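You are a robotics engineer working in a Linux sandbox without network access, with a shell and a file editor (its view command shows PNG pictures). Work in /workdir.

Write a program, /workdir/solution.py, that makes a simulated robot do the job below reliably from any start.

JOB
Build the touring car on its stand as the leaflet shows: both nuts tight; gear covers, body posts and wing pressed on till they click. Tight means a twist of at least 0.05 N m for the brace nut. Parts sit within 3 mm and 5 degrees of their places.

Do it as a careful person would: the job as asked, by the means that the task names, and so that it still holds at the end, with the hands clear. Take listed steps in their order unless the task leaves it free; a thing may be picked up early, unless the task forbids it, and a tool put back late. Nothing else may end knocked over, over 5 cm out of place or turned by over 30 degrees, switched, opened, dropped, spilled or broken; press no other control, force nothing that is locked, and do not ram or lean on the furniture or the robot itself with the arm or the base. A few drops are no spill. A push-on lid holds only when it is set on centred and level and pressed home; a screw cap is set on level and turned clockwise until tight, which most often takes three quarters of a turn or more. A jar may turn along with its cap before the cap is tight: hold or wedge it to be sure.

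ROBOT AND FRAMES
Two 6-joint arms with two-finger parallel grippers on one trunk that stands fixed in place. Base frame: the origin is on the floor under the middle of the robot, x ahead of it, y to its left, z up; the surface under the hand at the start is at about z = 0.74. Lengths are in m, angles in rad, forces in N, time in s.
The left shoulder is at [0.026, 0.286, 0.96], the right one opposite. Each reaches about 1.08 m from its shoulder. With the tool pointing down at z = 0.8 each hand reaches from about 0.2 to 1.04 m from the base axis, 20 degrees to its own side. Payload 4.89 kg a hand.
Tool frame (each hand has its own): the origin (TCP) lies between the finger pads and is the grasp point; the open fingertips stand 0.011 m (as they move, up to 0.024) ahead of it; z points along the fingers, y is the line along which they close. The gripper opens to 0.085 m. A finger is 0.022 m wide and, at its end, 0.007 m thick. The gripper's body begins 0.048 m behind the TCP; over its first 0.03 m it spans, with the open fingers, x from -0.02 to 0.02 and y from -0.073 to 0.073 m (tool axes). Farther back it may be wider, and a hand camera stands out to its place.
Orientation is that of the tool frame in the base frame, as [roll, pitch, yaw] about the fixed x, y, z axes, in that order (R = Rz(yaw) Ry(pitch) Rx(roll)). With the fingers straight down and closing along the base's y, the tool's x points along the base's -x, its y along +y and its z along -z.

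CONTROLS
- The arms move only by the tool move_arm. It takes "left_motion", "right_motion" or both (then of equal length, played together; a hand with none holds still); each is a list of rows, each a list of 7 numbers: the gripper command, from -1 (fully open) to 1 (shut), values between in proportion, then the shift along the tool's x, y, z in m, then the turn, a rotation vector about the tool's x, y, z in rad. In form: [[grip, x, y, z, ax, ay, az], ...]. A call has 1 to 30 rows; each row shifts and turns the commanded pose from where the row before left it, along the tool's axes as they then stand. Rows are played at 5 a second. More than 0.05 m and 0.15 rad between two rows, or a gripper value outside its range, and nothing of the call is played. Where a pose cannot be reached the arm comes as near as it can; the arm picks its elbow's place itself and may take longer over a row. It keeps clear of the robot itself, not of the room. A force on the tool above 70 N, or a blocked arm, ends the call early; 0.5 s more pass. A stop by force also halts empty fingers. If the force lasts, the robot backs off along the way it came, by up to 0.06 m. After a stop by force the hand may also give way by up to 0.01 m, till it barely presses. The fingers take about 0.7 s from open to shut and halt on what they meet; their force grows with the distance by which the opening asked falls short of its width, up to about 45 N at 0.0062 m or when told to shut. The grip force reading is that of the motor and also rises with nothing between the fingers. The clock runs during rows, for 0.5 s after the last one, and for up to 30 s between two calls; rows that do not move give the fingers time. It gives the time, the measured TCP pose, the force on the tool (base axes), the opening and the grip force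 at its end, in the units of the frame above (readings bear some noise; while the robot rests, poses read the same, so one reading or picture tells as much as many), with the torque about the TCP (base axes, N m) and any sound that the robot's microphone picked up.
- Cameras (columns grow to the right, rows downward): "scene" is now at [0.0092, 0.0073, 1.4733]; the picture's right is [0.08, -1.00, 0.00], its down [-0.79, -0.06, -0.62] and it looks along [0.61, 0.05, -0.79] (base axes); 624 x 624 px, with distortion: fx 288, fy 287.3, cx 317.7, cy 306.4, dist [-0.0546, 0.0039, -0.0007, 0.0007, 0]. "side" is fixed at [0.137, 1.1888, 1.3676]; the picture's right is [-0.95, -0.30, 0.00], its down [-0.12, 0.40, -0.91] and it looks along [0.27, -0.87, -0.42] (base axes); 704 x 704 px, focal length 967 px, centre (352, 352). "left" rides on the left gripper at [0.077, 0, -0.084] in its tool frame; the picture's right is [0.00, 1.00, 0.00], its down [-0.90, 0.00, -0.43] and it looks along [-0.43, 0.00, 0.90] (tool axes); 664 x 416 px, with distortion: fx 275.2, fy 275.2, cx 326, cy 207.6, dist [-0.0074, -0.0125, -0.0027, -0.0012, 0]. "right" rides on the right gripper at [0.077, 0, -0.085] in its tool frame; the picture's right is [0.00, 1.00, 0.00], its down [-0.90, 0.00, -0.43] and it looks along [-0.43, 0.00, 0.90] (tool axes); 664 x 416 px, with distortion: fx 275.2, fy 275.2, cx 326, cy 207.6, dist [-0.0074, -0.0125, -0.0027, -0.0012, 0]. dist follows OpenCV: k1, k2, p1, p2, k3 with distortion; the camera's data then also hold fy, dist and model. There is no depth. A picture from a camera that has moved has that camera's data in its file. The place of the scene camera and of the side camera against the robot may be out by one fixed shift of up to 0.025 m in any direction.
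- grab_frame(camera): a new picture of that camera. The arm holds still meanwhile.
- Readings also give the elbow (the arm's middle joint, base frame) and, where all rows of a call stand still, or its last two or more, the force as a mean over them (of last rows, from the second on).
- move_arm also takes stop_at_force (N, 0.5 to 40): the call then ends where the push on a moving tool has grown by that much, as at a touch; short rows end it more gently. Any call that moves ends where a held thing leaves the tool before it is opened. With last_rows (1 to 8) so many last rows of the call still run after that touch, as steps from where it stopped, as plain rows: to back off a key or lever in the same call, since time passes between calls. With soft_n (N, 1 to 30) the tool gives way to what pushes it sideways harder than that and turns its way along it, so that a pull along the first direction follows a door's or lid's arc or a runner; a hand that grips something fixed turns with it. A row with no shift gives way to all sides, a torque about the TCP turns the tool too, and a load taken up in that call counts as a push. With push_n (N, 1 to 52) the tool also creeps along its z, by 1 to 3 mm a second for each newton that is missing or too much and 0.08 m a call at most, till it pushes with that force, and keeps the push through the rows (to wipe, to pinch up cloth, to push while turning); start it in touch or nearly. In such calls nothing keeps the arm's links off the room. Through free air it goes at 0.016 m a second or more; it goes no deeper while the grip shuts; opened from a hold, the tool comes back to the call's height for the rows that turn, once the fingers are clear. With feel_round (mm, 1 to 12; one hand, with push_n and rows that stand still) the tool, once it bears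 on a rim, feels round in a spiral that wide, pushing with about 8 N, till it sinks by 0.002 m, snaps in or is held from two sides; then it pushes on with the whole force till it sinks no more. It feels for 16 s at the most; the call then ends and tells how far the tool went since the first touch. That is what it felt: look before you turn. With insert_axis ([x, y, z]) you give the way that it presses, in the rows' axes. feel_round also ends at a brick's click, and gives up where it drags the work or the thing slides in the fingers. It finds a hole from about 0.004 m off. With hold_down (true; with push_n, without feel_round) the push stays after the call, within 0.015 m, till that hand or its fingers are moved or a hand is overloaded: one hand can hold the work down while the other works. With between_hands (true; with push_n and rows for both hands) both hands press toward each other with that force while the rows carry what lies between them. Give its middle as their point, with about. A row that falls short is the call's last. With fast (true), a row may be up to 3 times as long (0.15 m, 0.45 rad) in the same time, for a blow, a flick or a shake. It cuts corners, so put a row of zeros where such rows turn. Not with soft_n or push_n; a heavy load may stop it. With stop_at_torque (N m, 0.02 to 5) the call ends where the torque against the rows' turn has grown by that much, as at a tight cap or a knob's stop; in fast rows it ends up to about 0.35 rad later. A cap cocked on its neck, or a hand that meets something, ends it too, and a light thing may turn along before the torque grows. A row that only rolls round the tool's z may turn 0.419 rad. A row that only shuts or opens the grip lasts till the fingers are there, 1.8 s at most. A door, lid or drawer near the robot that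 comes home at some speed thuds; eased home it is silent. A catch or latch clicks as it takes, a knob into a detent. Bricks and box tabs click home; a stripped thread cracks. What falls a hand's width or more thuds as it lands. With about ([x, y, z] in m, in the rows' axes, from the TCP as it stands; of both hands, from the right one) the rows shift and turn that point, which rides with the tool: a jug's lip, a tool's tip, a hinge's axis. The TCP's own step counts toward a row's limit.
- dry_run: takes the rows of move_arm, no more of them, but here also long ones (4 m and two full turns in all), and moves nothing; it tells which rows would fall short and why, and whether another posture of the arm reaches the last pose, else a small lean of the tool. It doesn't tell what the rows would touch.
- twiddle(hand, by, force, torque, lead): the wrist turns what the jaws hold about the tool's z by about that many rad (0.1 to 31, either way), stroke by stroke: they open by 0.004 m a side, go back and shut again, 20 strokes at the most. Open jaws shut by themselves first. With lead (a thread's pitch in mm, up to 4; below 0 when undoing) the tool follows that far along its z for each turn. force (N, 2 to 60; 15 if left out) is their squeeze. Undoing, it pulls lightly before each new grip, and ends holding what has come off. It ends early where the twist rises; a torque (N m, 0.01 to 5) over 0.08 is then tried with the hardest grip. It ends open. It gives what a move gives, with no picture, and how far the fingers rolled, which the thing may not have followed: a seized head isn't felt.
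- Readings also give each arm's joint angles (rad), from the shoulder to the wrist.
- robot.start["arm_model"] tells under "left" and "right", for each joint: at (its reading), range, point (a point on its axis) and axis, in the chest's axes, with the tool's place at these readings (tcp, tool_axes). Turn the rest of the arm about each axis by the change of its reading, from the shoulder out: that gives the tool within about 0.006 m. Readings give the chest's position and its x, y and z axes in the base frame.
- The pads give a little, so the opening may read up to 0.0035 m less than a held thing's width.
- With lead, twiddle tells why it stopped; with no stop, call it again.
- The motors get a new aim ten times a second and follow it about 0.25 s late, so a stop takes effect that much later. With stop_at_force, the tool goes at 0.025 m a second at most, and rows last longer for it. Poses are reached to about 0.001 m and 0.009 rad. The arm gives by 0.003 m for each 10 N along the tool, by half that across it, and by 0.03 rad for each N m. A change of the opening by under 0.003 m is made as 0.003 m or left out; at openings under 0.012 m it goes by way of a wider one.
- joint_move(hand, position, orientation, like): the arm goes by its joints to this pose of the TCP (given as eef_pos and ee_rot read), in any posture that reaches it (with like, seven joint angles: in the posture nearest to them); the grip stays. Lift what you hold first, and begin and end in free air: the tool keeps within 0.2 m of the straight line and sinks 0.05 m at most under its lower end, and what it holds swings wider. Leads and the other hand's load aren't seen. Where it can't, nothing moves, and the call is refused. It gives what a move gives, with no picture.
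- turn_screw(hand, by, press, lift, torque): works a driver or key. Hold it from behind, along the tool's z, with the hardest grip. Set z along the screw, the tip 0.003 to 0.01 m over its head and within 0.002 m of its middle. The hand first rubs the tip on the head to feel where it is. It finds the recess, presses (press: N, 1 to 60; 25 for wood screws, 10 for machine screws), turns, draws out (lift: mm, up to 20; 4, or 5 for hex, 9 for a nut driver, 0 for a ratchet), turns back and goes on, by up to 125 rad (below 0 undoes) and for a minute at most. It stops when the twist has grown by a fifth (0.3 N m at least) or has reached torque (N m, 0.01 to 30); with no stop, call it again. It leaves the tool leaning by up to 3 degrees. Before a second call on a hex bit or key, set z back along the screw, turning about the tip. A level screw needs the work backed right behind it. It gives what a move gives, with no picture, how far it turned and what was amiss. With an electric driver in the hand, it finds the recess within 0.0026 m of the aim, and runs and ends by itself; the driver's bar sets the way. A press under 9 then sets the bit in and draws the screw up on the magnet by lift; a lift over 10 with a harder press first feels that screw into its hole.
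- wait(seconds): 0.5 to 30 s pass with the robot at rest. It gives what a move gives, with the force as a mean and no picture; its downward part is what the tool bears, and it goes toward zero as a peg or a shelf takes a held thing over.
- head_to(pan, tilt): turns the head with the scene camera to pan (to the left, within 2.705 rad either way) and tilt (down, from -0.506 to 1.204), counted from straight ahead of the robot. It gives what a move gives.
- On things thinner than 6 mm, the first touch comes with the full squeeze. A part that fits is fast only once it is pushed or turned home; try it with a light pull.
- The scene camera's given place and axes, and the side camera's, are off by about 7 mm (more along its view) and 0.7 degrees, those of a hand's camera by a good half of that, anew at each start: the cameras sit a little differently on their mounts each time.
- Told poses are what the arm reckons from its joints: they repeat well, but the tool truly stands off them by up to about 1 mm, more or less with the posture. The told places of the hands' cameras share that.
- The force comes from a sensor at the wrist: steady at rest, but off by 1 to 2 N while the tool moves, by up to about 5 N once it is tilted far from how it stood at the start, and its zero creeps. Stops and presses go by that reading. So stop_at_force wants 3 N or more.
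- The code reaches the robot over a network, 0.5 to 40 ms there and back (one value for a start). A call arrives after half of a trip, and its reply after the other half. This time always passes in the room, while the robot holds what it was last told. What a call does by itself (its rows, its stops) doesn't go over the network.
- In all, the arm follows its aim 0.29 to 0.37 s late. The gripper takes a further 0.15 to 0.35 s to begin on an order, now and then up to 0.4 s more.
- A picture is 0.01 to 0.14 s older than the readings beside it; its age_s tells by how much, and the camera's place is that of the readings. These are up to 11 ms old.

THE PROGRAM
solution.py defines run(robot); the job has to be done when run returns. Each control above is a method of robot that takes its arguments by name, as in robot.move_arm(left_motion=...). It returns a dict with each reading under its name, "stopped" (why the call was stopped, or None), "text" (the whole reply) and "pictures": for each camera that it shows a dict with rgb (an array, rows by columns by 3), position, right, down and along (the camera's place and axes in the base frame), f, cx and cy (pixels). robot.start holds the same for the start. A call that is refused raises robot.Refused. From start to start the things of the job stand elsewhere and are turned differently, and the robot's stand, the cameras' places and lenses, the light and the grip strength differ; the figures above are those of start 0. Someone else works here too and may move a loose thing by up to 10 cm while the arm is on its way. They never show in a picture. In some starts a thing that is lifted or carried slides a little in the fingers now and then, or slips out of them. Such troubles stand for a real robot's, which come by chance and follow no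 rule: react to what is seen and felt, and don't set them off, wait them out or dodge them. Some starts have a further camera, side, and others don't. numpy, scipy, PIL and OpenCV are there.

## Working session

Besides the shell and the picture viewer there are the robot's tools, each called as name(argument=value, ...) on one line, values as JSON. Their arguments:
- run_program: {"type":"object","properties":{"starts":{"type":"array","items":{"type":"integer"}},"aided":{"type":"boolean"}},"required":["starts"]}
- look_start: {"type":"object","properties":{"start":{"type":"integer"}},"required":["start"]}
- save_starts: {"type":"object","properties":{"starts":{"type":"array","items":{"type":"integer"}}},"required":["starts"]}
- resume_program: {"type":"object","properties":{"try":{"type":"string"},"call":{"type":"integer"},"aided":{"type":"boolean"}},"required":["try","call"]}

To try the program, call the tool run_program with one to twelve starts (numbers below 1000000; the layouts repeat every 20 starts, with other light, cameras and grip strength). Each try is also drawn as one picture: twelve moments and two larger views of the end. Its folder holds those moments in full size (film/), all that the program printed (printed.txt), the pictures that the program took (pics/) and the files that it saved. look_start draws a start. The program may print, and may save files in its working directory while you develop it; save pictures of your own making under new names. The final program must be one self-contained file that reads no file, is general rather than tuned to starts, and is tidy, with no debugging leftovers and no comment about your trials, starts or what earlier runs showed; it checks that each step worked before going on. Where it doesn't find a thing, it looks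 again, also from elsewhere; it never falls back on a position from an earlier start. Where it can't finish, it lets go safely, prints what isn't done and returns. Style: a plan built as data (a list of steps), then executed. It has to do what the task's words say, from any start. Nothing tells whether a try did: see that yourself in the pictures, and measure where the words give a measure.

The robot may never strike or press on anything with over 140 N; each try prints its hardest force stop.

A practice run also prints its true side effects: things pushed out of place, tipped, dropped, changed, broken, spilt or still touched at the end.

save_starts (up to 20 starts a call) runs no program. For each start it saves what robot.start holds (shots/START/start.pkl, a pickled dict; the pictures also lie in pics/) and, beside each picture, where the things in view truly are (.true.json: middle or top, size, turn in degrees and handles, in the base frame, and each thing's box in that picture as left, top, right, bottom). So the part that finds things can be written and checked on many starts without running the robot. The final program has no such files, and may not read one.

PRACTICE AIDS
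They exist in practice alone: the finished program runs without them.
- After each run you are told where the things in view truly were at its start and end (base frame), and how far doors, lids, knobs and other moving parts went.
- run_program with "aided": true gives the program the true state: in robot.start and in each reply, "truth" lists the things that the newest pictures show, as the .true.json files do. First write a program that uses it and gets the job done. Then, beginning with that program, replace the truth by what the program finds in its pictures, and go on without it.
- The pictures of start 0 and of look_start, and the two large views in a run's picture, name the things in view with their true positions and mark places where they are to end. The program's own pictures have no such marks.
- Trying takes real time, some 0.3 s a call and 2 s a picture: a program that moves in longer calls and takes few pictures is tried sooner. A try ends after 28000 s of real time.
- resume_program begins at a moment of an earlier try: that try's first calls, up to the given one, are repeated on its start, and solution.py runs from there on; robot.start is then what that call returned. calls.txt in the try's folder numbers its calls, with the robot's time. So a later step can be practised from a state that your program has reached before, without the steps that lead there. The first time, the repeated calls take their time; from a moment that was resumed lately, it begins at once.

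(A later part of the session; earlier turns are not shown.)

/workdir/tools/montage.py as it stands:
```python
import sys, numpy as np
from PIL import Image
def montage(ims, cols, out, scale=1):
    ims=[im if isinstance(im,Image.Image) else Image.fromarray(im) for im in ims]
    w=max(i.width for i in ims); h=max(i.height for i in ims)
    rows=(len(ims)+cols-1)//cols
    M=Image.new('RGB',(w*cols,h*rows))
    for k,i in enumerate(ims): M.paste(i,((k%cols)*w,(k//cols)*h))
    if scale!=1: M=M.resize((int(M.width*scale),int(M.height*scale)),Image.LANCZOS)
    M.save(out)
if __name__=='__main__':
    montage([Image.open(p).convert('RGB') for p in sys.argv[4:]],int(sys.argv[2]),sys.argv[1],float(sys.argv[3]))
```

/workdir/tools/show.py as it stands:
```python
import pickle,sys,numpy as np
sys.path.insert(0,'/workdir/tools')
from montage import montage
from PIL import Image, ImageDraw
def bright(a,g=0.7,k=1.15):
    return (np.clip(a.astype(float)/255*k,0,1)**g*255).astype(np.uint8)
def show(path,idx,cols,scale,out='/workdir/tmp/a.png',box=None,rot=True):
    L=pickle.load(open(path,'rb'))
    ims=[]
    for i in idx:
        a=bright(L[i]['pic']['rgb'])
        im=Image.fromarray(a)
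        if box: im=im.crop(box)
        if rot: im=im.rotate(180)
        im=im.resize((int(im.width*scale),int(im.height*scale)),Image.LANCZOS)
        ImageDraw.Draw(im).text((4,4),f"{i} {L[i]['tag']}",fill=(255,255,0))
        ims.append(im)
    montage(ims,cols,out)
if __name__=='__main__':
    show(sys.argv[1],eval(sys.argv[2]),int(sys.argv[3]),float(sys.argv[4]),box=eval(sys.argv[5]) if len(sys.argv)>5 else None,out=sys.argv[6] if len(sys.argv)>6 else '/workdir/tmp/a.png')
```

```bash
cd /workdir; cat src/e_find.py
```

```text
# ---------------------------------------------------------------------------
# Finding parts by their colours
# ---------------------------------------------------------------------------

RING = np.ones((7, 7), np.uint8)
LIKELY, SURE = 0.46, 0.55


def covered(view, things, height):
    """The pixels taken by the fingers and by those solids of the things that stand higher than the height."""
    canvas = np.zeros(view.clear.shape, np.uint8)
    for shape, pose in things:
        corners = moved(pose, shape.corners)
        local = moved(inverse(view.pose), corners)
        pixels = view.project(local)
        for span in shape.spans:
            if corners[span, 2].max() > height and local[span, 2].min() > 5:
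                fill(canvas, pixels[span], 1)
    return (cv2.dilate(canvas, np.ones((5, 5), np.uint8)) > 0) | ~view.clear


class Likeness:
    """Scores poses of a shape near a place by painting it into views: the overlap of its colours with those
    seen (0 to 1), where the key colour counts most. Channel 0 of the maps holds any of its colours, channel 1
    the key colour and the last two the others."""

    def __init__(self, shape, key, views, things, place, grain=1.1):
        self.shape = shape
        colours = [key] + sorted({s.colour for s in shape.solids} - {key})
        self.paints = [(255, *(255 * (c == s.colour) for c in colours)) for s in shape.solids]
        self.views = []
        for view in views:
            maps = np.dstack([view.colour(c) for c in (colours * 4)[:4]])[..., [3, 0, 1, 2]].copy()
            maps[..., 0] = maps.max(axis=2) * ~covered(view, things, -math.inf)
            maps[covered(view, things, place[2])] = (0, 90, 90, 90)
            detail = view.focal[0] / np.linalg.norm(view.pose[:3, 3] - place)
            scale = min(1, 1 / (detail * grain))
            maps = cv2.resize(maps, None, fx=scale, fy=scale, interpolation=cv2.INTER_AREA)
            self.views.append((view, inverse(view.pose), maps, scale, (detail * scale) ** -2))

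    def __call__(self, pose, count=None):
        matched, total = np.zeros(2), np.full(2, 1e-9)
        for view, to_camera, maps, scale, weight in self.views[:count]:
            local = to_camera @ pose
            pixels = (view.project(moved(local, self.shape.corners)) + 0.5) * scale - 0.5
            left, top, width, height = cv2.boundingRect(pixels.astype(np.float32)) + np.array([-3, -3, 6, 6])
            if max(width, height) > 1000:
                return 0
            pixels = ((pixels - (left, top)) * 16).astype(np.int32)
            canvas = np.zeros((height, width, 4), np.uint8)
            for k in np.argsort(-np.square(moved(local, self.shape.centres)).sum(axis=1)):
                cv2.fillConvexPoly(canvas, cv2.convexHull(pixels[self.shape.spans[k]]), self.paints[k], cv2.LINE_8, 4)
            area = np.array(cv2.sumElems(canvas)[:2])
            seen = maps[max(0, top):max(0, top + height), max(0, left):max(0, left + width)]
            canvas = canvas[max(0, -top):, max(0, -left):][:seen.shape[0], :seen.shape[1]]
            sums, inside, spilt = np.zeros(4), 0, 0
            if seen.size:
                sums, inside = np.array(cv2.sumElems(seen & canvas)), cv2.sumElems(canvas)[:2]
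                spilt = cv2.sumElems(seen & seen[..., :1] & cv2.dilate(canvas, RING) & ~canvas)[:2]
            matched += weight * ([sums[1:].sum(), sums[1]] + 0.35 * (area - inside))
            total += weight * (area + spilt)
        return (matched / total).mean()

    def slide(self, pose, eye, rises):
        """The best of the poses that lie higher by these rises on the ray to the eye."""
        ray = eye - moved(pose, self.shape.middle)
        return max((shifted(pose, rise * ray / ray[2]) for rise in rises), key=self)

    def climb(self, pose, steps, freedoms, axes=None):
        """The best pose nearby, as (score, pose). Freedoms 0 to 2 are shifts along the axes (level ones unless
        given) and 3 to 5 turns about them."""
        if axes is None:
            long = pose[:3, np.argmax((self.shape.high - self.shape.low) * np.hypot(pose[0, :3], pose[1, :3]))]
            axes = turn(Z, math.atan2(long[1], long[0]))
        frame = pose_of(moved(pose, self.shape.middle), axes)
        riding = inverse(frame) @ pose
        squares = np.square(np.ptp(moved(riding, self.shape.corners), axis=0))
        moves = np.diag(1 / np.r_[1, 1, 1, np.sqrt(squares.sum() - squares) / 3 + 4])
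        best = self(pose)
        for step in steps:
            for _ in range(6):
                before = best
                for freedom in freedoms:
                    for _ in range(2):
                        trial = nudged(frame, step * moves[freedom])
                        if (score := self(trial @ riding)) > best:
                            frame, best = trial, score
                            break
                        moves[freedom] *= -1
                if best < before + 0.004:
                    break
        return best, frame @ riding


def blobs(kind, view, things, height):
    """Places at that height where the view shows a patch of the part's key colour, of about its size."""
    mask = (view.colour(kind.key) > 110) & ~covered(view, things, height - 5)
    mask = cv2.morphologyEx(mask.astype(np.uint8), cv2.MORPH_OPEN, np.ones((3, 3), np.uint8))
    _, _, stats, centres = cv2.connectedComponentsWithStats(mask)
    found = []
    for count, centre in zip(stats[1:, cv2.CC_STAT_AREA], centres[1:]):
        if count > 12:
            place = view.ground_point(centre, height)
            ray = moved(inverse(view.pose), place)
            share = count * ray[2] ** 3 / np.linalg.norm(ray) / view.focal.prod() / kind.key_area
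            if 0.15 < share < 3.5:
                found.append((abs(math.log(share)), place, view, centre))
    return found


def best_views(views, place, things, count):
    """Up to so many views that show the place well, from different sides."""
    rays = {}
    for view in views:
        eye = view.pose[:3, 3]
        around = place + 9 * np.vstack([np.eye(3), -np.eye(3)[:2]])
        seen = view.shows(view.pixels(around))
        for shape, pose in things:
            seen &= ~shape.hides(moved(inverse(pose), eye), moved(inverse(pose), around), slack=12)
        if seen.sum() > 1:
            rays[view] = (place - eye, seen.mean())
    chosen = []

    def worth(view):
        ray, seen = rays[view]
        novel = min([angle_between(ray, rays[other][0]) for other in chosen] + [0.5])
        return seen ** 2 * (0.2 + novel) / np.linalg.norm(ray) ** 2

    while len(chosen) < min(count, len(rays)):
        chosen.append(max((view for view in rays if view not in chosen), key=worth))
    return chosen


def resting_guesses(kind, view, pixel, level):
    """All the ways in which the part can lie at that level with its key colour at the pixel."""
    guesses = []
    for up in kind.ups:
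        x, y, _ = view.ground_point(pixel, level + (kind.key_point - kind.shape.corners).dot(up).max())
        round_top = kind.spin is not None and abs(kind.spin @ up) > 0.99
        yaws = np.arange(0, 1 if round_top else 180 if kind.twin and abs(up[2]) > 0.99 else 360, 15) * DEG
        guesses += [kind.resting(up, yaw, [x, y, level]) for yaw in yaws]
    return guesses


def recognise(kind, views, bench, things, guesses, eye, rises=range(-12, 17, 4)):
    """The guess that matches best once it is refined, as (score, pose); the guesses look right from the eye but
    may be off in height. The part is taken to lie in one of its resting ways, upright above all, unless
    another pose matches clearly better."""
    likeness = Likeness(kind.shape, kind.key, views, things, moved(guesses[0], kind.shape.middle))
    ranked = sorted(((likeness(pose, 2), pose) for pose in guesses), key=lambda pair: -pair[0])
    lifted, first = max(((likeness.slide(pose, eye, rises), pose) for _, pose in ranked[:6]), key=lambda pair: likeness(pair[0]))
    if abs((way := lifted[:3, 3] - first[:3, 3])[2]) > 5:
        ranked += [(likeness(pose, 2), pose) for pose in (shifted(guess, way) for guess in guesses)]
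        ranked.sort(key=lambda pair: -pair[0])
    starts = []
    for score, pose in ranked:
        kin = [other for other in starts if kind.apart(pose[2, :3], other[2, :3]) < 5 * DEG]
        if (score > max(0.15, (0.7 if kin else 0.55) * ranked[0][0]) and len(kin) < 2 + 2 * (len(starts) < 6)
                and all(misfit(kind, pose, other)[1] > 40 * DEG or abs(pose[2, 3] - other[2, 3]) > 5 for other in kin)):
            starts.append(pose)
    flat = sorted((likeness.climb(pose, (3, 1.5), (0, 1, 5)) for pose in starts), key=lambda pair: -pair[0])
    flat = [pose for rank, (score, pose) in enumerate(flat) if score > max(0.25, flat[0][0] - 0.16)
            and (rank < 3 or all(kind.apart(pose[2, :3], other[2, :3]) > 5 * DEG for _, other in flat[:rank]))]
    chosen = flat[:2] + [pose for pose in flat[2:] if pose[2, 2] > 0.99][:1]
    raised = [likeness.climb(likeness.slide(pose, eye, (0, -3, 3, -6, 6)), (1.5,), (2, 0, 1, 5))[1] for pose in chosen]
    tilted = [likeness.climb(pose, (3, 1.5), (3, 4, 2, 0, 1, 5))[1] for pose in raised]
    fits = [fit(kind.shape, pose, views, (3, 3, 3, tilt, tilt, 0.15), things)
            for poses, tilt in ((flat + raised, 1e-4), (raised + tilted, 0.15)) for pose in poses]
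    results, edges = [(0, guesses[0])], max([len(agreement) for _, agreement in fits], default=1)
    for pose, agreement in fits:
        up, support = pose[2, :3], gap(kind.shape, pose, [(ROOM, bench.mat)] + things, 4, enough=-5)
        score = 0.5 * (likeness(pose) + 0.3 + (agreement - 0.3).sum() / edges) - 0.02 * max(0, abs(support) - 1.5)
        score += 0.025 + 0.02 * any(kind.apart(up, rest) < 0.3 * DEG for rest in kind.ups) + (0.05 if kind.plain else 0.012) * (up[2] - 1)
        results.append((score, pose))
    return max(results, key=lambda pair: pair[0])


def alike(kind, pose, other):
    """The pose, turned within the part's symmetry to come nearest to the other."""
    options = [pose, pose @ pose_of(rot=turn(Z, math.pi))][:1 + kind.twin]
    if kind.spin is not None:
        options = [pose_of(p[:3, 3], swing(other[:3, :3] @ kind.spin, p[:3, :3] @ kind.spin) @ other[:3, :3]) for p in options]
    return max(options, key=lambda p: np.sum(p[:3, :3] * other[:3, :3]))


def misfit(kind, pose, other):
    """How far apart two poses of a part are: the distance of its middles and the angle."""
    pose = alike(kind, pose, other)
    return (np.linalg.norm(moved(pose, kind.shape.middle) - moved(other, kind.shape.middle)),
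            np.linalg.norm(rotvec(inverse(other) @ pose)))


def search(kind, views, bench, things, count=1, raised=0, expected=None):
    """The likeliest poses of a part among the things as (score, pose), best first. raised is how far over
    the mat it is thought to lie; an expected pose is tried first."""
    height = bench.mat[2, 3] + raised + kind.key_point[2] - kind.shape.low[2]
    seeds = [seed for view in views for seed in blobs(kind, view, things, height) if bench.holds(seed[1])]
    tried, results = [], []
    if expected is not None:
        key, lowest = moved(expected, kind.key_point), moved(expected, kind.shape.corners)[:, 2].min()
        level = lowest if lowest > bench.level(key) + 12 else bench.level(key)
        guesses = [expected] + resting_guesses(kind, views[0], views[0].pixels(key[None])[0], level)
        results.append(recognise(kind, views, bench, things, guesses, views[0].pose[:3, 3]))
    for _, place, view, pixel in sorted(seeds, key=lambda s: s[0] + np.linalg.norm(s[1] - s[2].pose[:3, 3]) / 150):
        if len(tried) > count + 7 or sum(score > SURE for score, _ in results) >= count:
            break
        explained = any(score > LIKELY and kind.shape.nearest(moved(inverse(pose), place[None]), 12) < 12
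                        for score, pose in results)
        if not explained and all(np.linalg.norm(place - other) > 12 for other in tried):
            tried.append(place)
            if chosen := best_views(views, place, things, 3):
                guesses = resting_guesses(kind, view, pixel, bench.level(place) + raised)
                results.append(recognise(kind, chosen, bench, things, guesses, view.pose[:3, 3]))
    distinct = []
    for score, pose in sorted(results, key=lambda pair: -pair[0]):
        if all(misfit(kind, pose, other)[0] > 10 for _, other in distinct):
            distinct.append((score, pose))
    return distinct


# ---------------------------------------------------------------------------
# The chassis, and the true places of the cameras
# ---------------------------------------------------------------------------

def spot_chassis(view, height):
    """The rough pose of the chassis, whose red posts and studs stand out, as (score, pose)."""
    mask = (view.colour('red') > 110) & view.clear
    _, _, stats, centres = cv2.connectedComponentsWithStats(mask.astype(np.uint8))
    largest = np.argsort(-stats[1:, cv2.CC_STAT_AREA])[:14] + 1
    places = [view.ground_point(centres[k], height + 36) for k in largest]
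    if not places:
        return 0, None
    likeness = Likeness(CHASSIS, 'red', [view], [], places[0], grain=3)
    guesses = [pose_of(place - 36 * Z, turn(Z, yaw * DEG)) @ pose_of((-x, -y, 0))
               for place in places for yaw in range(0, 360, 10) for x, y in ((-32, -35), (60, -35))]
    climbs = [likeness.climb(pose, (8, 4, 2), (0, 1, 5)) for pose in sorted(guesses, key=likeness)[-6:]]
    return max(climbs, key=lambda pair: pair[0])


def calibrate(hand, views, car):
    """Corrects the place of the hand's camera so that its views agree about the chassis.
    Gives the chassis' pose and how far the views still disagree (1 is usual)."""
    def errors(steps):
        mount, pose = nudged(hand.told_mount, steps[:6]), nudged(car, steps[6:])
        apart = [offset(local, inverse(view.tool @ mount) @ pose) / np.repeat((0.4, 0.002), 3) for view, local in zip(views, seen)]
        return np.concatenate(apart + [steps / np.repeat((5, 0.01, 15, 0.03), 3)])

    steps = np.zeros(12)
    for reaches in ((8, 6, 4, 3, 2), (5, 3, 2, 1.5), (3, 2, 1.5, 1.5)):
        pose, seen = nudged(car, steps[6:]), []
        for view in views:
            starts = [pose]
            if not steps.any():
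                likeness = Likeness(CHASSIS, 'red', [view], [], pose[:3, 3] + 30 * Z)
                starts.append(likeness.climb(pose, (6, 3, 1.5), (0, 1, 2, 5))[1])
            fits = [fit(CHASSIS, start, [view], (5, 5, 5, 0.02, 0.02, 0.02), reaches=reaches) for start in starts]
            seen.append(inverse(view.pose) @ max(fits, key=lambda pair: pair[1].mean())[0])
        result = least_squares(errors, steps, loss='soft_l1', x_scale=np.repeat((1, 0.005, 1, 0.005), 3))
        steps, hand.mount = result.x, nudged(hand.told_mount, result.x[:6])
    return nudged(car, steps[6:]), math.sqrt(np.mean(result.fun[:-12] ** 2))


def mat_colour(views, bench):
    """The colour of the mat in these views, which all other colours are judged against."""
    grid = moved(bench.mat, [(x, y, 0) for x in range(-340, 341, 8) for y in range(-236, 85, 8)])
    samples = []
    for view in views:
        pixels = view.pixels(grid)
        column, row = np.rint(pixels[view.shows(pixels)]).astype(int).T
        samples.append(view.rgb[row, column])
    samples = np.vstack(samples).astype(np.float32)
    bright = samples[samples[:, 1] > np.percentile(samples[:, 1], 40)]
    return np.median(bright / bright[:, 1:2], axis=0) * np.float32(np.percentile(bright[:, 1], 30))
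```

```bash
cd /workdir; cat src/f_grasp.py; cat tools/dev.py; cat tmp/t12.py
```

```text
# ---------------------------------------------------------------------------
# Choosing how to take a part and where to bring it
# ---------------------------------------------------------------------------

# Where the pads can bear on each part: the axis they close along and the box between them.
PINCHES = dict(
    battery=[(1, (-36, 36), (-15, 15), (2, 19)), (0, (-36, 36), (-15, 15), (2, 19)), (2, (-36, 36), (-15, 15), (0, 19))],
    brace=[(1, (-18, 18), (-4, 4), (4, 12)), (1, (-50, 50), (-7, 7), (0, 4))],
    nut=[(1, (-1, 1), (-8, 8), (3, 13))],
    control=[(1, (-15, 15), (-13, 13), (0, 18)), (0, (-15, 15), (-13, 13), (0, 20)), (2, (-15, 15), (-13, 13), (0, 20))],
    servo=[(1, (-7.5, 7.5), (-16, 16), (0, 27)), (0, (-7.5, 7.5), (-16, 16), (0, 27))],
    receiver=[(1, (-10, 10), (-13, 13), (2, 16)), (0, (-10, 10), (-13, 13), (2, 16)), (2, (-10, 10), (-13, 13), (0, 16))],
    motor=[(0, (-22, 32), (-5, 5), (-6, 6)), (1, (-22, 22), (-14, 14), (-1, 1))],
    axle=[(0, (-3, 3), ys, (-1, 1)) for ys in ((-58, -17), (17, 58))],
    shaft=[(1, (-70, 50), (-3, 3), (-1, 1))],
    cover=[(1, (-26, 26), (-20, 20), (0, 12.5)), (0, (-26, 26), (-20, 20), (0, 12.5))],
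    deck=[(1, (-20, 20), (-5, 5), (3, 13)), (1, (-60, 60), (-11, 11), (0, 3))],
    post=[(1, (-1, 1), (-6.5, 6.5), (0, 19))],
    wing=[(0, (-9, 21), (-46, 46), (22, 31)), (1, (-5.6, 7), (-9.3, 9.3), (0, 19))],
    bumper=[(0, (-14, 11), (-32, 32), (0, 16)), (2, (-10, 11), (-30, 30), (0, 16))],
)
HALF_TURN = pose_of(rot=turn(Z, math.pi))
APPROACH = 26  # how far from a part the hand takes its last look
STEEPEST = 56 * DEG  # the tool's greatest lean


@dataclass(eq=False)
class Grasp:
    """A pose of the tool in a part's frame, the width between the pads, and a cost for its weaknesses."""
    tool: np.ndarray
    width: float
    cost: float


@dataclass(eq=False)
class Move:
    """How a hand is to take a part that lies at the pose, and where it is to leave it: at the target, which is
    a resting place in the base frame if aside, else a seat in the car's frame."""
    hand: Hand
    pose: np.ndarray
    grasp: Grasp
    opening: float
    pull: np.ndarray
    target: np.ndarray
    release: float
    aside: bool


@functools.cache
def grasps_at(kind, pinch, along):
    """The grasps of one pinch in which the fingers point along the given direction of the part."""
    axis, *spans = pinch
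    close, width = np.eye(3)[axis], np.ptp(spans[axis])
    frame = np.c_[cross(close, along), close, along]
    grid = [[np.mean(span)] if k == axis else np.linspace(*span, round(np.ptp(span) / 1.5) + 1) for k, span in enumerate(spans)]
    (us, middles, vs), mass = (np.array(list(itertools.product(*grid))) @ frame).T, kind.mass_point @ frame
    start = np.clip(mass[0], us.min(), us.max()) if np.ptp(us) > 12 else us.mean()
    found = []
    for centre in start + np.array([0, -2, 2, -4, 4, -8, 8, -14, 14, -22, 22, -30, 30, -38, 38]):
        under = np.abs(us - centre) < 10
        for depth in (3.5, 5, 6, 7, 9, 12, 16) if under.any() and np.ptp(us[under]) > min(5.5, np.ptp(us) - 0.1) else ():
            tip = vs[under].min() + depth
            held = under & (vs < tip - 0.9)
            u, v = us[held], vs[held]
            extent, bearing = math.hypot(u.max() - u.min(), v.max() - v.min()), u.mean()
            cost = (0.09 * max(0, 9 - depth) ** 2 + 0.02 * depth + 25 / (extent + 2)
                    + 0.05 * (bearing - centre) ** 2 + 0.08 * abs(bearing - mass[0]))
            found.append(Grasp(pose_of(frame @ [centre, middles[0], tip - tip_reach(width)], frame), width, cost))
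    return found


def grasps(kind, up):
    """The grasps in which the tool doesn't lean too far while that direction of the part points up."""
    found = []
    for pinch in PINCHES[kind.name]:
        for angle in range(0, 360, 15):
            along = turn(np.eye(3)[pinch[0]], angle * DEG) @ (X if pinch[0] == 2 else -Z)
            if along @ up < -math.cos(STEEPEST):
                found += grasps_at(kind, pinch, tuple(along))
    return found


@functools.cache
def encloses(kind, grasp):
    """Whether the fingers get round the part without touching it elsewhere."""
    return gap(gripper_shape(round(grasp.width + 2)), grasp.tool, [(kind.shape, np.eye(4))], 0.5) > 0.2


def equivalents(kind, pose):
    """The poses in which the part looks the same; one that is round about a level axis keeps its z up."""
    if kind.spin is None:
        return [pose, pose @ HALF_TURN][:1 + kind.twin]
    axis, top = pose[:3, :3] @ kind.spin, X if kind.spin[2] else Z
    up = unit(np.cross(np.cross(axis, Z + 0.03 * X * (abs(axis[2]) > 0.99)), axis))
    level = pose_of(pose[:3, 3], np.c_[axis, up, np.cross(axis, up)] @ np.c_[kind.spin, top, np.cross(kind.spin, top)].T)
    if kind.spin[2]:
        return [level @ pose_of(rot=turn(Z, angle * DEG)) for angle in range(0, 360, 30 if abs(axis[2]) > 0.7 else 180)]
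    return [level, level @ HALF_TURN][:1 + kind.twin]


def lean(tool):
    return math.acos(np.clip(-tool[2, 2], -1, 1))


def finger_room(tools, width, things, margins):
    """The best opening for the fingers at these tool poses and a cost for its tightness. The first of the things
    is the room, whose surfaces they may come nearer to."""
    def clearance(opening, others, least):
        for tool in tools:
            least = gap(gripper_shape(round(opening)), tool, others, least, enough=0.8) if least > 0.8 else least
        return least

    ground, play, opening = clearance(width, things[:1], 3), 0, width
    for margin in margins if ground > 0.8 and clearance(width, things[1:], 1) > 0.8 else ():
        if margin / 2 > play and width + margin <= OPEN and clearance(width + margin, things[:1], 1) > 0.8:
            clear = clearance(width + margin, things[1:], min(margin / 2, 4))
            play, opening = max((play, opening), (clear + 0.01 * margin, width + margin))
    return opening, 6 / play + 3 / ground - 2.45 if play > 0.9 else math.inf


def arm_room(hand, tools, bench, things):
    """Whether the arm reaches the tool poses, and higher up, with its wrist and camera clear."""
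    return (all(hand.reaches(tool, bench.mat[2, 3]) for tool in tools + [shifted(tools[-1], 50 * Z)])
            and all(gap(WRIST_SHAPE, tool, things, 7) > 6 for tool in tools))


def way_out(kind, pose, things):
    """The level pull, mostly none, after which the part can be lifted freely."""
    def tightest(ways):
        return min(gap(kind.shape, shifted(pose, way), things, 2, enough=-3) for way in ways)

    rises, now = np.outer((3, 6, 12, 24), Z), tightest([Z])
    if tightest(rises) > min(now, 1.2) - 0.8:
        return np.zeros(3)
    for length in (4, 8, 12, 18, 26):
        pulls = [length * turn(Z, angle * DEG) @ X + Z for angle in range(0, 360, 30)]
        room, pull = max(((tightest(pull + rises), pull) for pull in pulls
                          if tightest([0.5 * pull, pull]) > min(now, 0.6) - 0.5), key=lambda pair: pair[0], default=(0, None))
        if room > 1.9:
            return pull
    return np.zeros(3)


def free_places(bench, kind, things):
    """Places on the mat between the two arms and away from the car, the roomiest first."""
    points = np.vstack([moved(at, shape.points[::3]) for shape, at in things[1:]])[:, :2]
    places = moved(bench.mat, [(x, y, 0) for x in range(-280, 281, 14) for y in range(-220, -69, 14)
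                               if y < -100 - kind.shape.radius * (abs(x) < 200)])
    room = np.minimum(KDTree(points).query(places[:, :2])[0], kind.shape.radius + 45)
    return places[np.argsort(0.08 * np.abs(places[:, 1]) - room)[:50]]


def restings(bench, things, places, hand, kind, grasp, up):
    """A way to lay the part down at one of the places with that side up, as (cost, pose, opening to let go).
    Where the fingers would meet the mat first, it is let go from a little higher."""
    fingers = moved(grasp.tool, gripper_shape(round(grasp.width)).corners)
    drop, release = max(0, (kind.shape.corners @ up).min() - (fingers @ up).min() + 1), min(OPEN, grasp.width + 10)
    for place, yaw in itertools.product(places, (0, 180, 90, 270, 45, 135, 225, 315)) if drop < 4.5 else ():
        target = kind.resting(up, heading(bench.car) + yaw * DEG, place + drop * Z)
        target = shifted(target, (place - moved(target, kind.shape.middle)) * [1, 1, 0])
        tools = [target @ grasp.tool, shifted(target @ grasp.tool, 20 * Z)]
        if (arm_room(hand, tools, bench, things) and gap(kind.shape, target, things[1:], 8) > 7
                and gap(gripper_shape(round(release)), tools[0], things[1:], 5) > 4):
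            return [(1.5 * drop, target, release)]
    return []


class Planner:
    """Finds the cheapest moves for a loose part."""

    def __init__(self, bench, hands, part):
        self.bench, self.hands, self.kind = bench, hands, part.kind
        self.things = bench.obstacles(but=part)
        self.pull = way_out(part.kind, part.pose, bench.things(but=part))
        poses = equivalents(part.kind, part.pose)
        self.options = [(grasp.cost + 5 * lean(pose @ grasp.tool) ** 2, pose, grasp)
                        for pose in poses[:(len(poses) + 1) // 2] for grasp in grasps(part.kind, pose[2, :3])]

    def to_seat(self, seat, fussy):
        """The move that brings the part straight to its seat, if there is one; if fussy, only with a firm grasp."""
        steepest = 1 * DEG if seat.screwed else 16 * DEG if fussy else 46 * DEG
        options = [(cost + 9 * lean(grasp.tool) ** 2, pose, grasp, seat) for cost, pose, grasp in self.options
                   if lean(grasp.tool) < steepest and grasp.cost < (6 if fussy else 12)
                   and not (seat.screwed and abs(grasp.tool[0, 3]) > 0.1)]
        return self.cheapest(options, self.seatings, aside=False)

    def aside(self):
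        """The move to a free place within reach of both hands, where the part lies upright or else on its side."""
        places = free_places(self.bench, self.kind, self.things)
        for ups in ([Z], [X, -X, Y, -Y]):
            ups = [up for up in ups if any(self.kind.apart(up, rest) < 15 * DEG for rest in self.kind.ups)]
            options = [(cost + 5 * angle_between(-up, grasp.tool[:3, 2]) ** 2, pose, grasp, up)
                       for cost, pose, grasp in self.options for up in ups
                       if abs(up @ grasp.tool[:3, 1]) < 0.1 and up @ grasp.tool[:3, 2] < -math.cos(STEEPEST)]
            ends = lambda hand, grasp, up, _: restings(self.bench, self.things, places, hand, self.kind, grasp, up)
            if move := self.cheapest(options, ends, aside=True):
                return move
        return None

    def cheapest(self, options, ends, aside):
        best, bound = None, math.inf
        for cost, pose, grasp, end in sorted(options, key=lambda option: option[0]):
            if cost + 1 > bound:
                break
            tool = pose @ grasp.tool
            takers = [(hand, flip) for hand in self.hands for flip in (np.eye(4), HALF_TURN)
                      if hand.reaches(tool @ flip, self.bench.mat[2, 3])]
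            if not takers or not encloses(self.kind, grasp):
                continue
            way = [tool, nudged(tool, np.r_[-APPROACH * Z, 0, 0, 0]), shifted(tool, self.pull + 10 * Z)]
            opening, tightness = finger_room(way, grasp.width, self.things, (12, 7, 4))
            for hand, flip in takers:
                if cost + tightness < bound and arm_room(hand, [at @ flip for at in way], self.bench, self.things):
                    held = Grasp(grasp.tool @ flip, grasp.width, grasp.cost)
                    so_far = cost + tightness + hand.strain(tool @ flip)
                    for more, target, release in ends(hand, held, end, bound - so_far):
                        if so_far + more < bound:
                            bound = so_far + more
                            best = Move(hand, pose, held, opening, self.pull, target, release, aside)
        return best

    def seatings(self, hand, grasp, seat, bound):
        """A way to seat the part with this grasp, as (cost, pose in the car's frame, opening to let go)."""
        found = []
        for target in seat.poses:
            tool = target @ grasp.tool
            if hand.reaches(self.bench.car @ tool, self.bench.mat[2, 3]):
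                eye = (tool @ hand.mount)[:3, 3]
                outlook = 0.015 * math.hypot(eye[0] - 0.7 * target[0, 3], eye[1]) + 0.02 * max(0, 70 - eye[2] + tool[2, 3])
                found.append((outlook + hand.strain(self.bench.car @ tool), target))
        for cost, target in sorted(found, key=lambda pair: pair[0]):
            tools = [self.bench.car @ shifted(target, way) @ grasp.tool for way in [np.zeros(3), *seat.way]]
            if cost < bound:
                release, tightness = finger_room(tools, grasp.width, self.things, (8, 4))
                if cost + tightness < bound and arm_room(hand, tools, self.bench, self.things):
                    bound = cost + tightness
                    yield bound, target, release
import sys,pickle,time
sys.path.insert(0,'/workdir/tools')
import numpy as np
from PIL import Image, ImageDraw
from montage import montage
from show import bright
np.set_printoptions(precision=2,suppress=True,linewidth=170)
G={}
def loadsrc(*names):
    global G
    G=sys._getframe(1).f_globals
    for n in names: exec(compile(open(f'/workdir/src/{n}.py').read(),n,'exec'),G)
def overlay(view,items,scale=3,box=None,rot=True,col=(0,255,255),text=None):
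    g=G
    im=Image.fromarray(bright(np.where(view.clear[...,None],view.rgb,view.rgb//2+np.array([40,0,0],np.uint8)))); im=im.resize((int(im.width*scale),int(im.height*scale)),Image.BICUBIC); d=ImageDraw.Draw(im); allp=[]
    for shape,pose in items:
        local=g['inverse'](view.pose)@pose
        idx=shape.edges_seen(g['inverse'](local)[:3,3]); px=view.project(g['moved'](local,shape.points[idx])); allp.append(px)
        for u,v in (px+0.5)*scale: d.point([u,v],fill=col) if scale<2.5 else d.rectangle([u-0.7,v-0.7,u+0.2,v+0.2],fill=col)
    if isinstance(box,(int,float)):
        p=allp[0]; c=(p.min(0)+p.max(0))/2; box=(c[0]-box,c[1]-box*.8,c[0]+box,c[1]+box*.8)
    if box is not None: im=im.crop([int(b*scale) for b in box])
    im=im.rotate(180) if rot else im
    if text: ImageDraw.Draw(im).text((3,3),text,fill=(255,255,0))
    return im
NAMES={'battery brace':'brace','body post':'post','brace nut':'nut','drive battery':'battery','drive motor':'motor','drive shaft':'shaft','foam bumper':'bumper','gear cover':'cover','receiver':'receiver','speed control':'control','steering servo':'servo','top deck':'deck','wheel axle':'axle'}
def load(k,mounts=None):
    D=pickle.load(open(f'/workdir/data/s{k}.pkl','rb'))
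    class R: start=D['start']
    hands={s:G['Hand'](R,s) for s in('left','right')}
    for s,h in hands.items():
        h.calibrated=False
        if mounts is not None: h.mount=mounts[k][s]; h.calibrated=True
    V=[]
    for r in D['log']:
        v=G['View'](r['pic'],hands[r['cam']]); v.tag=r['tag']; V.append(v)
    car=G['pose_of'](D['C'],G['turn'](G['Z'],-np.pi/2))
    if mounts is not None:
      for h in hands.values():
        g=np.array([(x,y,0) for x in range(-345,345,8) for y in range(-240,90,8)],float); c=[]
        for v in V:
            if v.hand is h: px=v.pixels(G['moved'](car,g)); px=np.rint(px[v.shows(px)]).astype(int); c.append(v.rgb[px[:,1],px[:,0]])
        c=np.vstack(c).astype(float); c=c[c[:,1]>np.percentile(c[:,1],40)]; t=np.median(c/c[:,1:2],axis=0)
        h.mat_colour=(t*np.percentile(c[:,1],30)).astype(np.float32)
    return D,hands,V
def plane_offsets(shape,obs,reach=1.5,least=60,thr=0.0):
    g=G; n=len(shape.planes); ys=[];ws=[]
    import scipy.sparse as sp
    I=[];J=[];V=[];k=0
    for pose,v,others in obs:
        idx=g['edges_in_view'](shape,pose,v,others)
        if not len(idx): continue
        A,w,s=g['edge_rows'](shape,pose,v,idx,reach)
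        ok=shape.owner[idx]>=0; A,w,s,idx=A[ok],w[ok],s[ok],idx[ok]
        M=np.stack([shape.normals_a[idx],shape.normals_b[idx],shape.tangents[idx]],1)
        c=np.einsum('ni,nij->nj',A[:,:3],np.linalg.inv(M))[:,:2]
        for q in range(2): I.append(k+np.arange(len(idx))); J.append(shape.plane_ids[idx,q]); V.append(c[:,q])
        k+=len(idx); ys.append(w); ws.append(s*s/(s*s+100))
    A=sp.csr_matrix((np.concatenate(V),(np.concatenate(I),np.concatenate(J))),shape=(k,n)); y=np.concatenate(ys); w0=np.concatenate(ws)
    fp=list(shape.first_plane)+[n]; B=[];lab=[]
    for si in range(len(shape.solids)):
        N=shape.planes[fp[si]:fp[si+1],:3]
        if len(N)>16:
            ax=[a for a in range(3) if len(np.unique(shape.solids[si].corners[:,a].round(3)))<7][0]
            side=np.abs(N[:,ax])<0.99
            cols=[(f'c{"xyz"[a]}',N[:,a]*side) for a in range(3) if a!=ax]+[('dia',side*0.5),('lo',-1.0*(N[:,ax]<-.99)),('hi',1.0*(N[:,ax]>.99))]
        else:
            cols=[]
            for q,nn in enumerate(N):
                a=np.abs(nn).argmax(); e=np.zeros(len(N))
                if abs(nn[a])>.999: e[q]=np.sign(nn[a]); cols.append((f'{"xyz"[a]}={-shape.planes[fp[si]+q,3]*np.sign(nn[a]):.1f}',e))
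                else: e[q]=1; cols.append((f'n{nn.round(1).tolist()}'.replace(' ',''),e))
            cols.sort(key=lambda c:c[0])
        for l,e in cols:
            b=np.zeros(n); b[fp[si]:fp[si+1]]=e; B.append(b); lab.append((si,l))
    A=A@sp.csr_matrix(np.array(B).T); x=np.zeros(A.shape[1])
    for it in range(6):
        w=w0/(1+((y-A@x)/0.7)**2)**2; H=(A.T@sp.diags(w)@A).toarray(); x=np.linalg.solve(H+20*np.eye(len(x)),A.T@(w*y))
    for si,s in enumerate(shape.solids):
        t=' '.join(f'{l}:{x[q]:+.1f}' for q,(sj,l) in enumerate(lab) if sj==si and H[q,q]>least and abs(x[q])>=thr)
        if t: print(si,s.colour[:3],s.corners.mean(0).round().astype(int).tolist(),t)
import sys; sys.path.insert(0,'/workdir/tools')
from dev import *
loadsrc('a_geom','b_shapes','c_kinds','d_hand','c_view','e_find','f_grasp','g_seats')
M=pickle.load(open('data/mounts.pkl','rb')); verbose=len(sys.argv)>2
for k in eval(sys.argv[1]):
    D=pickle.load(open(f'data/s{k}.pkl','rb'))
    class R: start=D['start']
    hands=[Hand(R,s) for s in('left','right')]; bench=Bench(M[k]['leftcar']); bench.mat=pose_of(D['C'],turn(Z,-90*DEG))
    for part,(n,p,sc) in zip(bench.parts,pickle.load(open(f'data/found{k}.pkl','rb'))): assert n==part.kind.name; part.pose=p
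    line=f'{k}:'; T=time.time()
    for seat in SEATS:
        part=min((p for p in bench.parts if p.kind is seat.kind and not p.fitted),key=lambda p:np.linalg.norm(p.pose[:3,3]-moved(bench.car,seat.at)))
        for o in bench.parts:
            if o is not part and not o.fitted and gap(o.kind.shape,o.pose,[(seat.kind.shape,bench.car@seat.poses[0])],20)<gap(o.kind.shape,o.pose,[(CHASSIS,bench.car)],23)-3:
                m=Planner(bench,hands,o).aside(); line+=f' ASIDE {o.kind.name} for {seat.name} {m and moved(inverse(bench.car),m.target[:3,3]).round()}'
                if m: o.pose=m.target
        for n in range(5):
            t=time.time()
            P=Planner(bench,hands,part); m=P.to_seat(seat,n<2) or P.aside()
            if m: m.direct=not m.aside; m.cost=m.grasp.cost
            else: line+=f' {seat.name} FAIL'; part.pose=pose_of(seat.at); part.fitted=True; break
            g=m.grasp.tool; tip=g[:3,3]+g[:3,2]*tip_reach(m.grasp.width)
            txt=f" {seat.name}{'' if m.direct else '>'}[{m.hand.side[0]} c{m.cost:.1f} w{m.grasp.width:.0f}+{m.opening-m.grasp.width:.0f}/{m.release-m.grasp.width:.0f} tip{tip.round().astype(int).tolist()} l{lean(m.pose@g)/DEG:.0f}/{lean(m.target@g)/DEG:.0f}{' pull%d'%np.linalg.norm(m.pull) if m.pull.any() else ''} {time.time()-t:.1f}s]".replace(', ',',')
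            if verbose: line+='\n'+txt
            elif seat.name=='post' and m.cost<9 and n<2 and time.time()-t<4: pass
            elif not m.direct or m.cost>5 or m.pull.any() or time.time()-t>4 or (lean(m.target@g)>0.1 and 1): line+=txt
            part.pose=m.target
            if m.direct: part.fitted=True; break
    print(line,f'{time.time()-T:.0f}s',flush=True)
```

View /workdir/start0/pics/000_side.png

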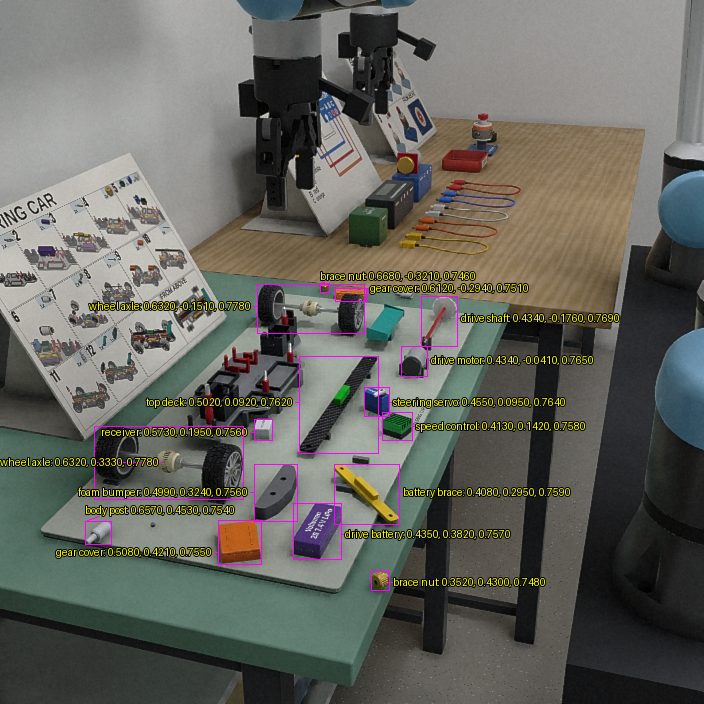

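```bash
cd /workdir; ls old tmp tools runs pics | head -150; cat tmp/t15.py; cat tmp/t6.py; cat src/x_collect.py
```

```text
old:
e1.py
e2.py
e3.py
e4.py
e5.py
e6.py
e7.py
e8.py
explib.py
t_chassis.py
t_parts.py
t_view.py
view.py
x_hand.py

pics:

runs:
002_start1
003_start0
004_start16
005_start16
006_start16
007_start16
007_start3
007_start5
008_start16
009_start16
010_start16
011_start0
011_start1
011_start2
011_start3
011_start4
011_start5
011_start6
011_start7
011_start8
011_start9
012_start10
012_start11
012_start12
012_start13
012_start14
012_start15
012_start16
012_start17
012_start18
012_start19
012_start7

tmp:
a.png
b.png
cal0.py
col.pkl
f1.py
f2.py
f3.py
left_a.png
o1.txt
o2.txt
obs.pkl
t1.py
t10.py
t11.py
t12.py
t13.py
t14.py
t15.py
t2.py
t3.py
t4.py
t5.py
t6.py
t7.py
t8.py
t9.py

tools:
ba.py
dev.py
montage.py
ortho.py
show.py
import sys; sys.path.insert(0,'/workdir/tools')
from dev import *
loadsrc('a_geom','b_shapes','c_kinds','d_hand','c_view','e_find')
M=pickle.load(open('data/mounts.pkl','rb')); rng=np.random.default_rng(0)
for k in eval(sys.argv[1]):
    D,hands,V=load(k); car=pose_of(D['C'],turn(Z,-90*DEG)); line=f'{k}'
    for s,h in hands.items():
        t=time.time(); v=[v for v in V if v.hand is h and v.tag=='survey'][1]
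        sc,p=spot_chassis(v,748); e=offset(car,p); t1=time.time()
        c,rms=calibrate(h,[v for v in V if v.hand is h and v.tag=='cal'],p if sc>0.3 else car); e2=offset(M[k][s+'car'],c); dm=offset(M[k][s],h.mount)
        line+=f' | {sc:.2f} {e[:2].round()} {e[5]/DEG:.0f} {t1-t:.0f}s rms {rms:.1f} car {e2[:3].round(1)} mount {np.abs(dm[:3]).max():.1f} {time.time()-t1:.0f}s'
    print(line,flush=True)
import sys; sys.path.insert(0,'/workdir/tools')
from dev import *
loadsrc('a_geom','b_shapes','c_kinds','d_hand','c_view','e_find')
M=pickle.load(open('data/mounts.pkl','rb'))
if len(sys.argv)==1:
    for k in KINDS.values(): print(k.name,[u.round(2).tolist() for u in k.ups],round(k.key_area))
R={}
for k in eval(sys.argv[1]) if len(sys.argv)>1 else [0]:
    D,hands,V=load(k,M); car=pose_of(D['C'],turn(Z,-90*DEG)); V=[v for v in V if v.tag=='survey']
    bench=Bench(M[k]['leftcar']); bench.mat,w=fit(FIXTURES,bench.mat,V,(2,2,.5,1e-4,1e-4,.01),[(CHASSIS,bench.car)]); things=bench.things()
    t0=time.time(); line=f'{k}: '; R[k]=[]
    for kind in KINDS.values():
        n=2 if kind.name in('axle','cover','nut','post') else 1
        t=time.time(); res=search(kind,V,bench,things,n); line+=f'{kind.name[:4]}'
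        if len(res)<n: line+=' MISSING'
        for sc,p in res[:n]:
            things.append((kind.shape,p)); R[k].append((kind.name,p,sc)); c=moved(p,kind.shape.middle)
            tr=[t for t in D['things'] if NAMES[t['name']]==kind.name]; line+=f' {sc:.2f}'.replace('0.','.')
            if tr:
                t_=min(tr,key=lambda t:np.linalg.norm(np.array(t['centre'])*1e3-c)); e=np.linalg.norm(np.array(t_['centre'])*1e3-c)
                tilt=angle_between(p[:3,2],Z)/DEG; bad=e>3.5 and not(kind.name=='post' and e>100)
                if kind.spin is None or kind.spin[2]: bad|= e<100 and abs(tilt-t_['tilt'])>9
                if kind.spin is None: bad|=abs((heading(p)/DEG-t_['yaw']+(90 if kind.twin else 180))%(180 if kind.twin else 360)-(90 if kind.twin else 180))>5
                if bad: line+=f'!!(e{(c-np.array(t_["centre"])*1e3).round().astype(int)} tilt{tilt:.0f}/{t_["tilt"]} yaw{heading(p)/DEG:.0f}/{t_["yaw"]:.0f})'
        if len(res)>n and res[n][0]>0: line+=f'/{res[n][0]:.2f}'.replace('0.','.')
        line+=' '
    import re; line=' '.join(re.findall(r'^\d+:|[a-z]+[ .0-9]*!!\(.*?\)|[a-z]+[ .0-9]*/\.[3-9]\d|axle \S+ \S+|\S+ MISSING',line))
    print(line,f'{time.time()-t0:.0f}s',flush=True)
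    pickle.dump(R[k],open(f'data/found{k}.pkl','wb'))
import pickle
def told_pose(picture):
    u, _, vt = np.linalg.svd(np.array([picture['right'], picture['down'], picture['along']]).T)
    return pose_of(np.array(picture['position']) * 1000, u @ vt)
def run(robot):
    log = []; things = {}
    def note(r):
        for t in r.get('truth') or []: things[(t['name'], tuple(np.round(t['centre'], 2)))] = t
    note(robot.start)
    deck = [t for t in things.values() if t['name'] == 'top deck'][0]
    C = np.array([round((deck['centre'][0] * 1000 + 130 - 32) / 50) * 50 + 32, round((deck['centre'][1] * 1000 + 8) / 50) * 50 - 8, 748.0])
    print(C)
    hands = [Hand(robot, s) for s in ('left', 'right')]
    def snap(h, tag):
        r = robot.grab_frame(camera=h.side); note(r)
        log.append(dict(tag=tag, cam=h.side, pic=r['pictures'][h.side], tool=h.pose, opening=h.opening))
    park = lambda h: h.go(pose_of((420, h.sign * 600, 1080), DOWN))
    try:
        park(hands[1])
        for h in hands:
            s = h.sign
            h.go(pose_of((C[0] - 150, C[1] + s * 150, 1000), DOWN))
            def look(T, b, sl, d, tag):
                P = [p for p in h.leaned(h.view_pose(T, b * DEG, sl * DEG, d), T) if h.reaches(p, 748)]
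                if not P: print('far', h.side, b, sl, T - C); return
                h.go(P[0]); snap(h, tag)
            for b, sl, dy in ((0, -10, 40), (0, 40, 40), (-90, 38, 0), (-90, -5, 0), (90, -5, 0), (90, 38, 0)):
                look(C + (0, s * dy, 25), b, sl, 200, 'cal')
            for dx, dy in ((30, 110), (-90, 110), (-210, 110), (-210, 320), (-90, 320), (30, 320)):
                look(C + (dx, s * dy, 0), 0, 10, 265, 'survey')
            h.go(shifted(h.aim, (-100, 0, 60))); park(h)
    finally:
        pickle.dump(dict(log=log, things=list(things.values()), C=C, start=robot.start), open('log.pkl', 'wb'))
```

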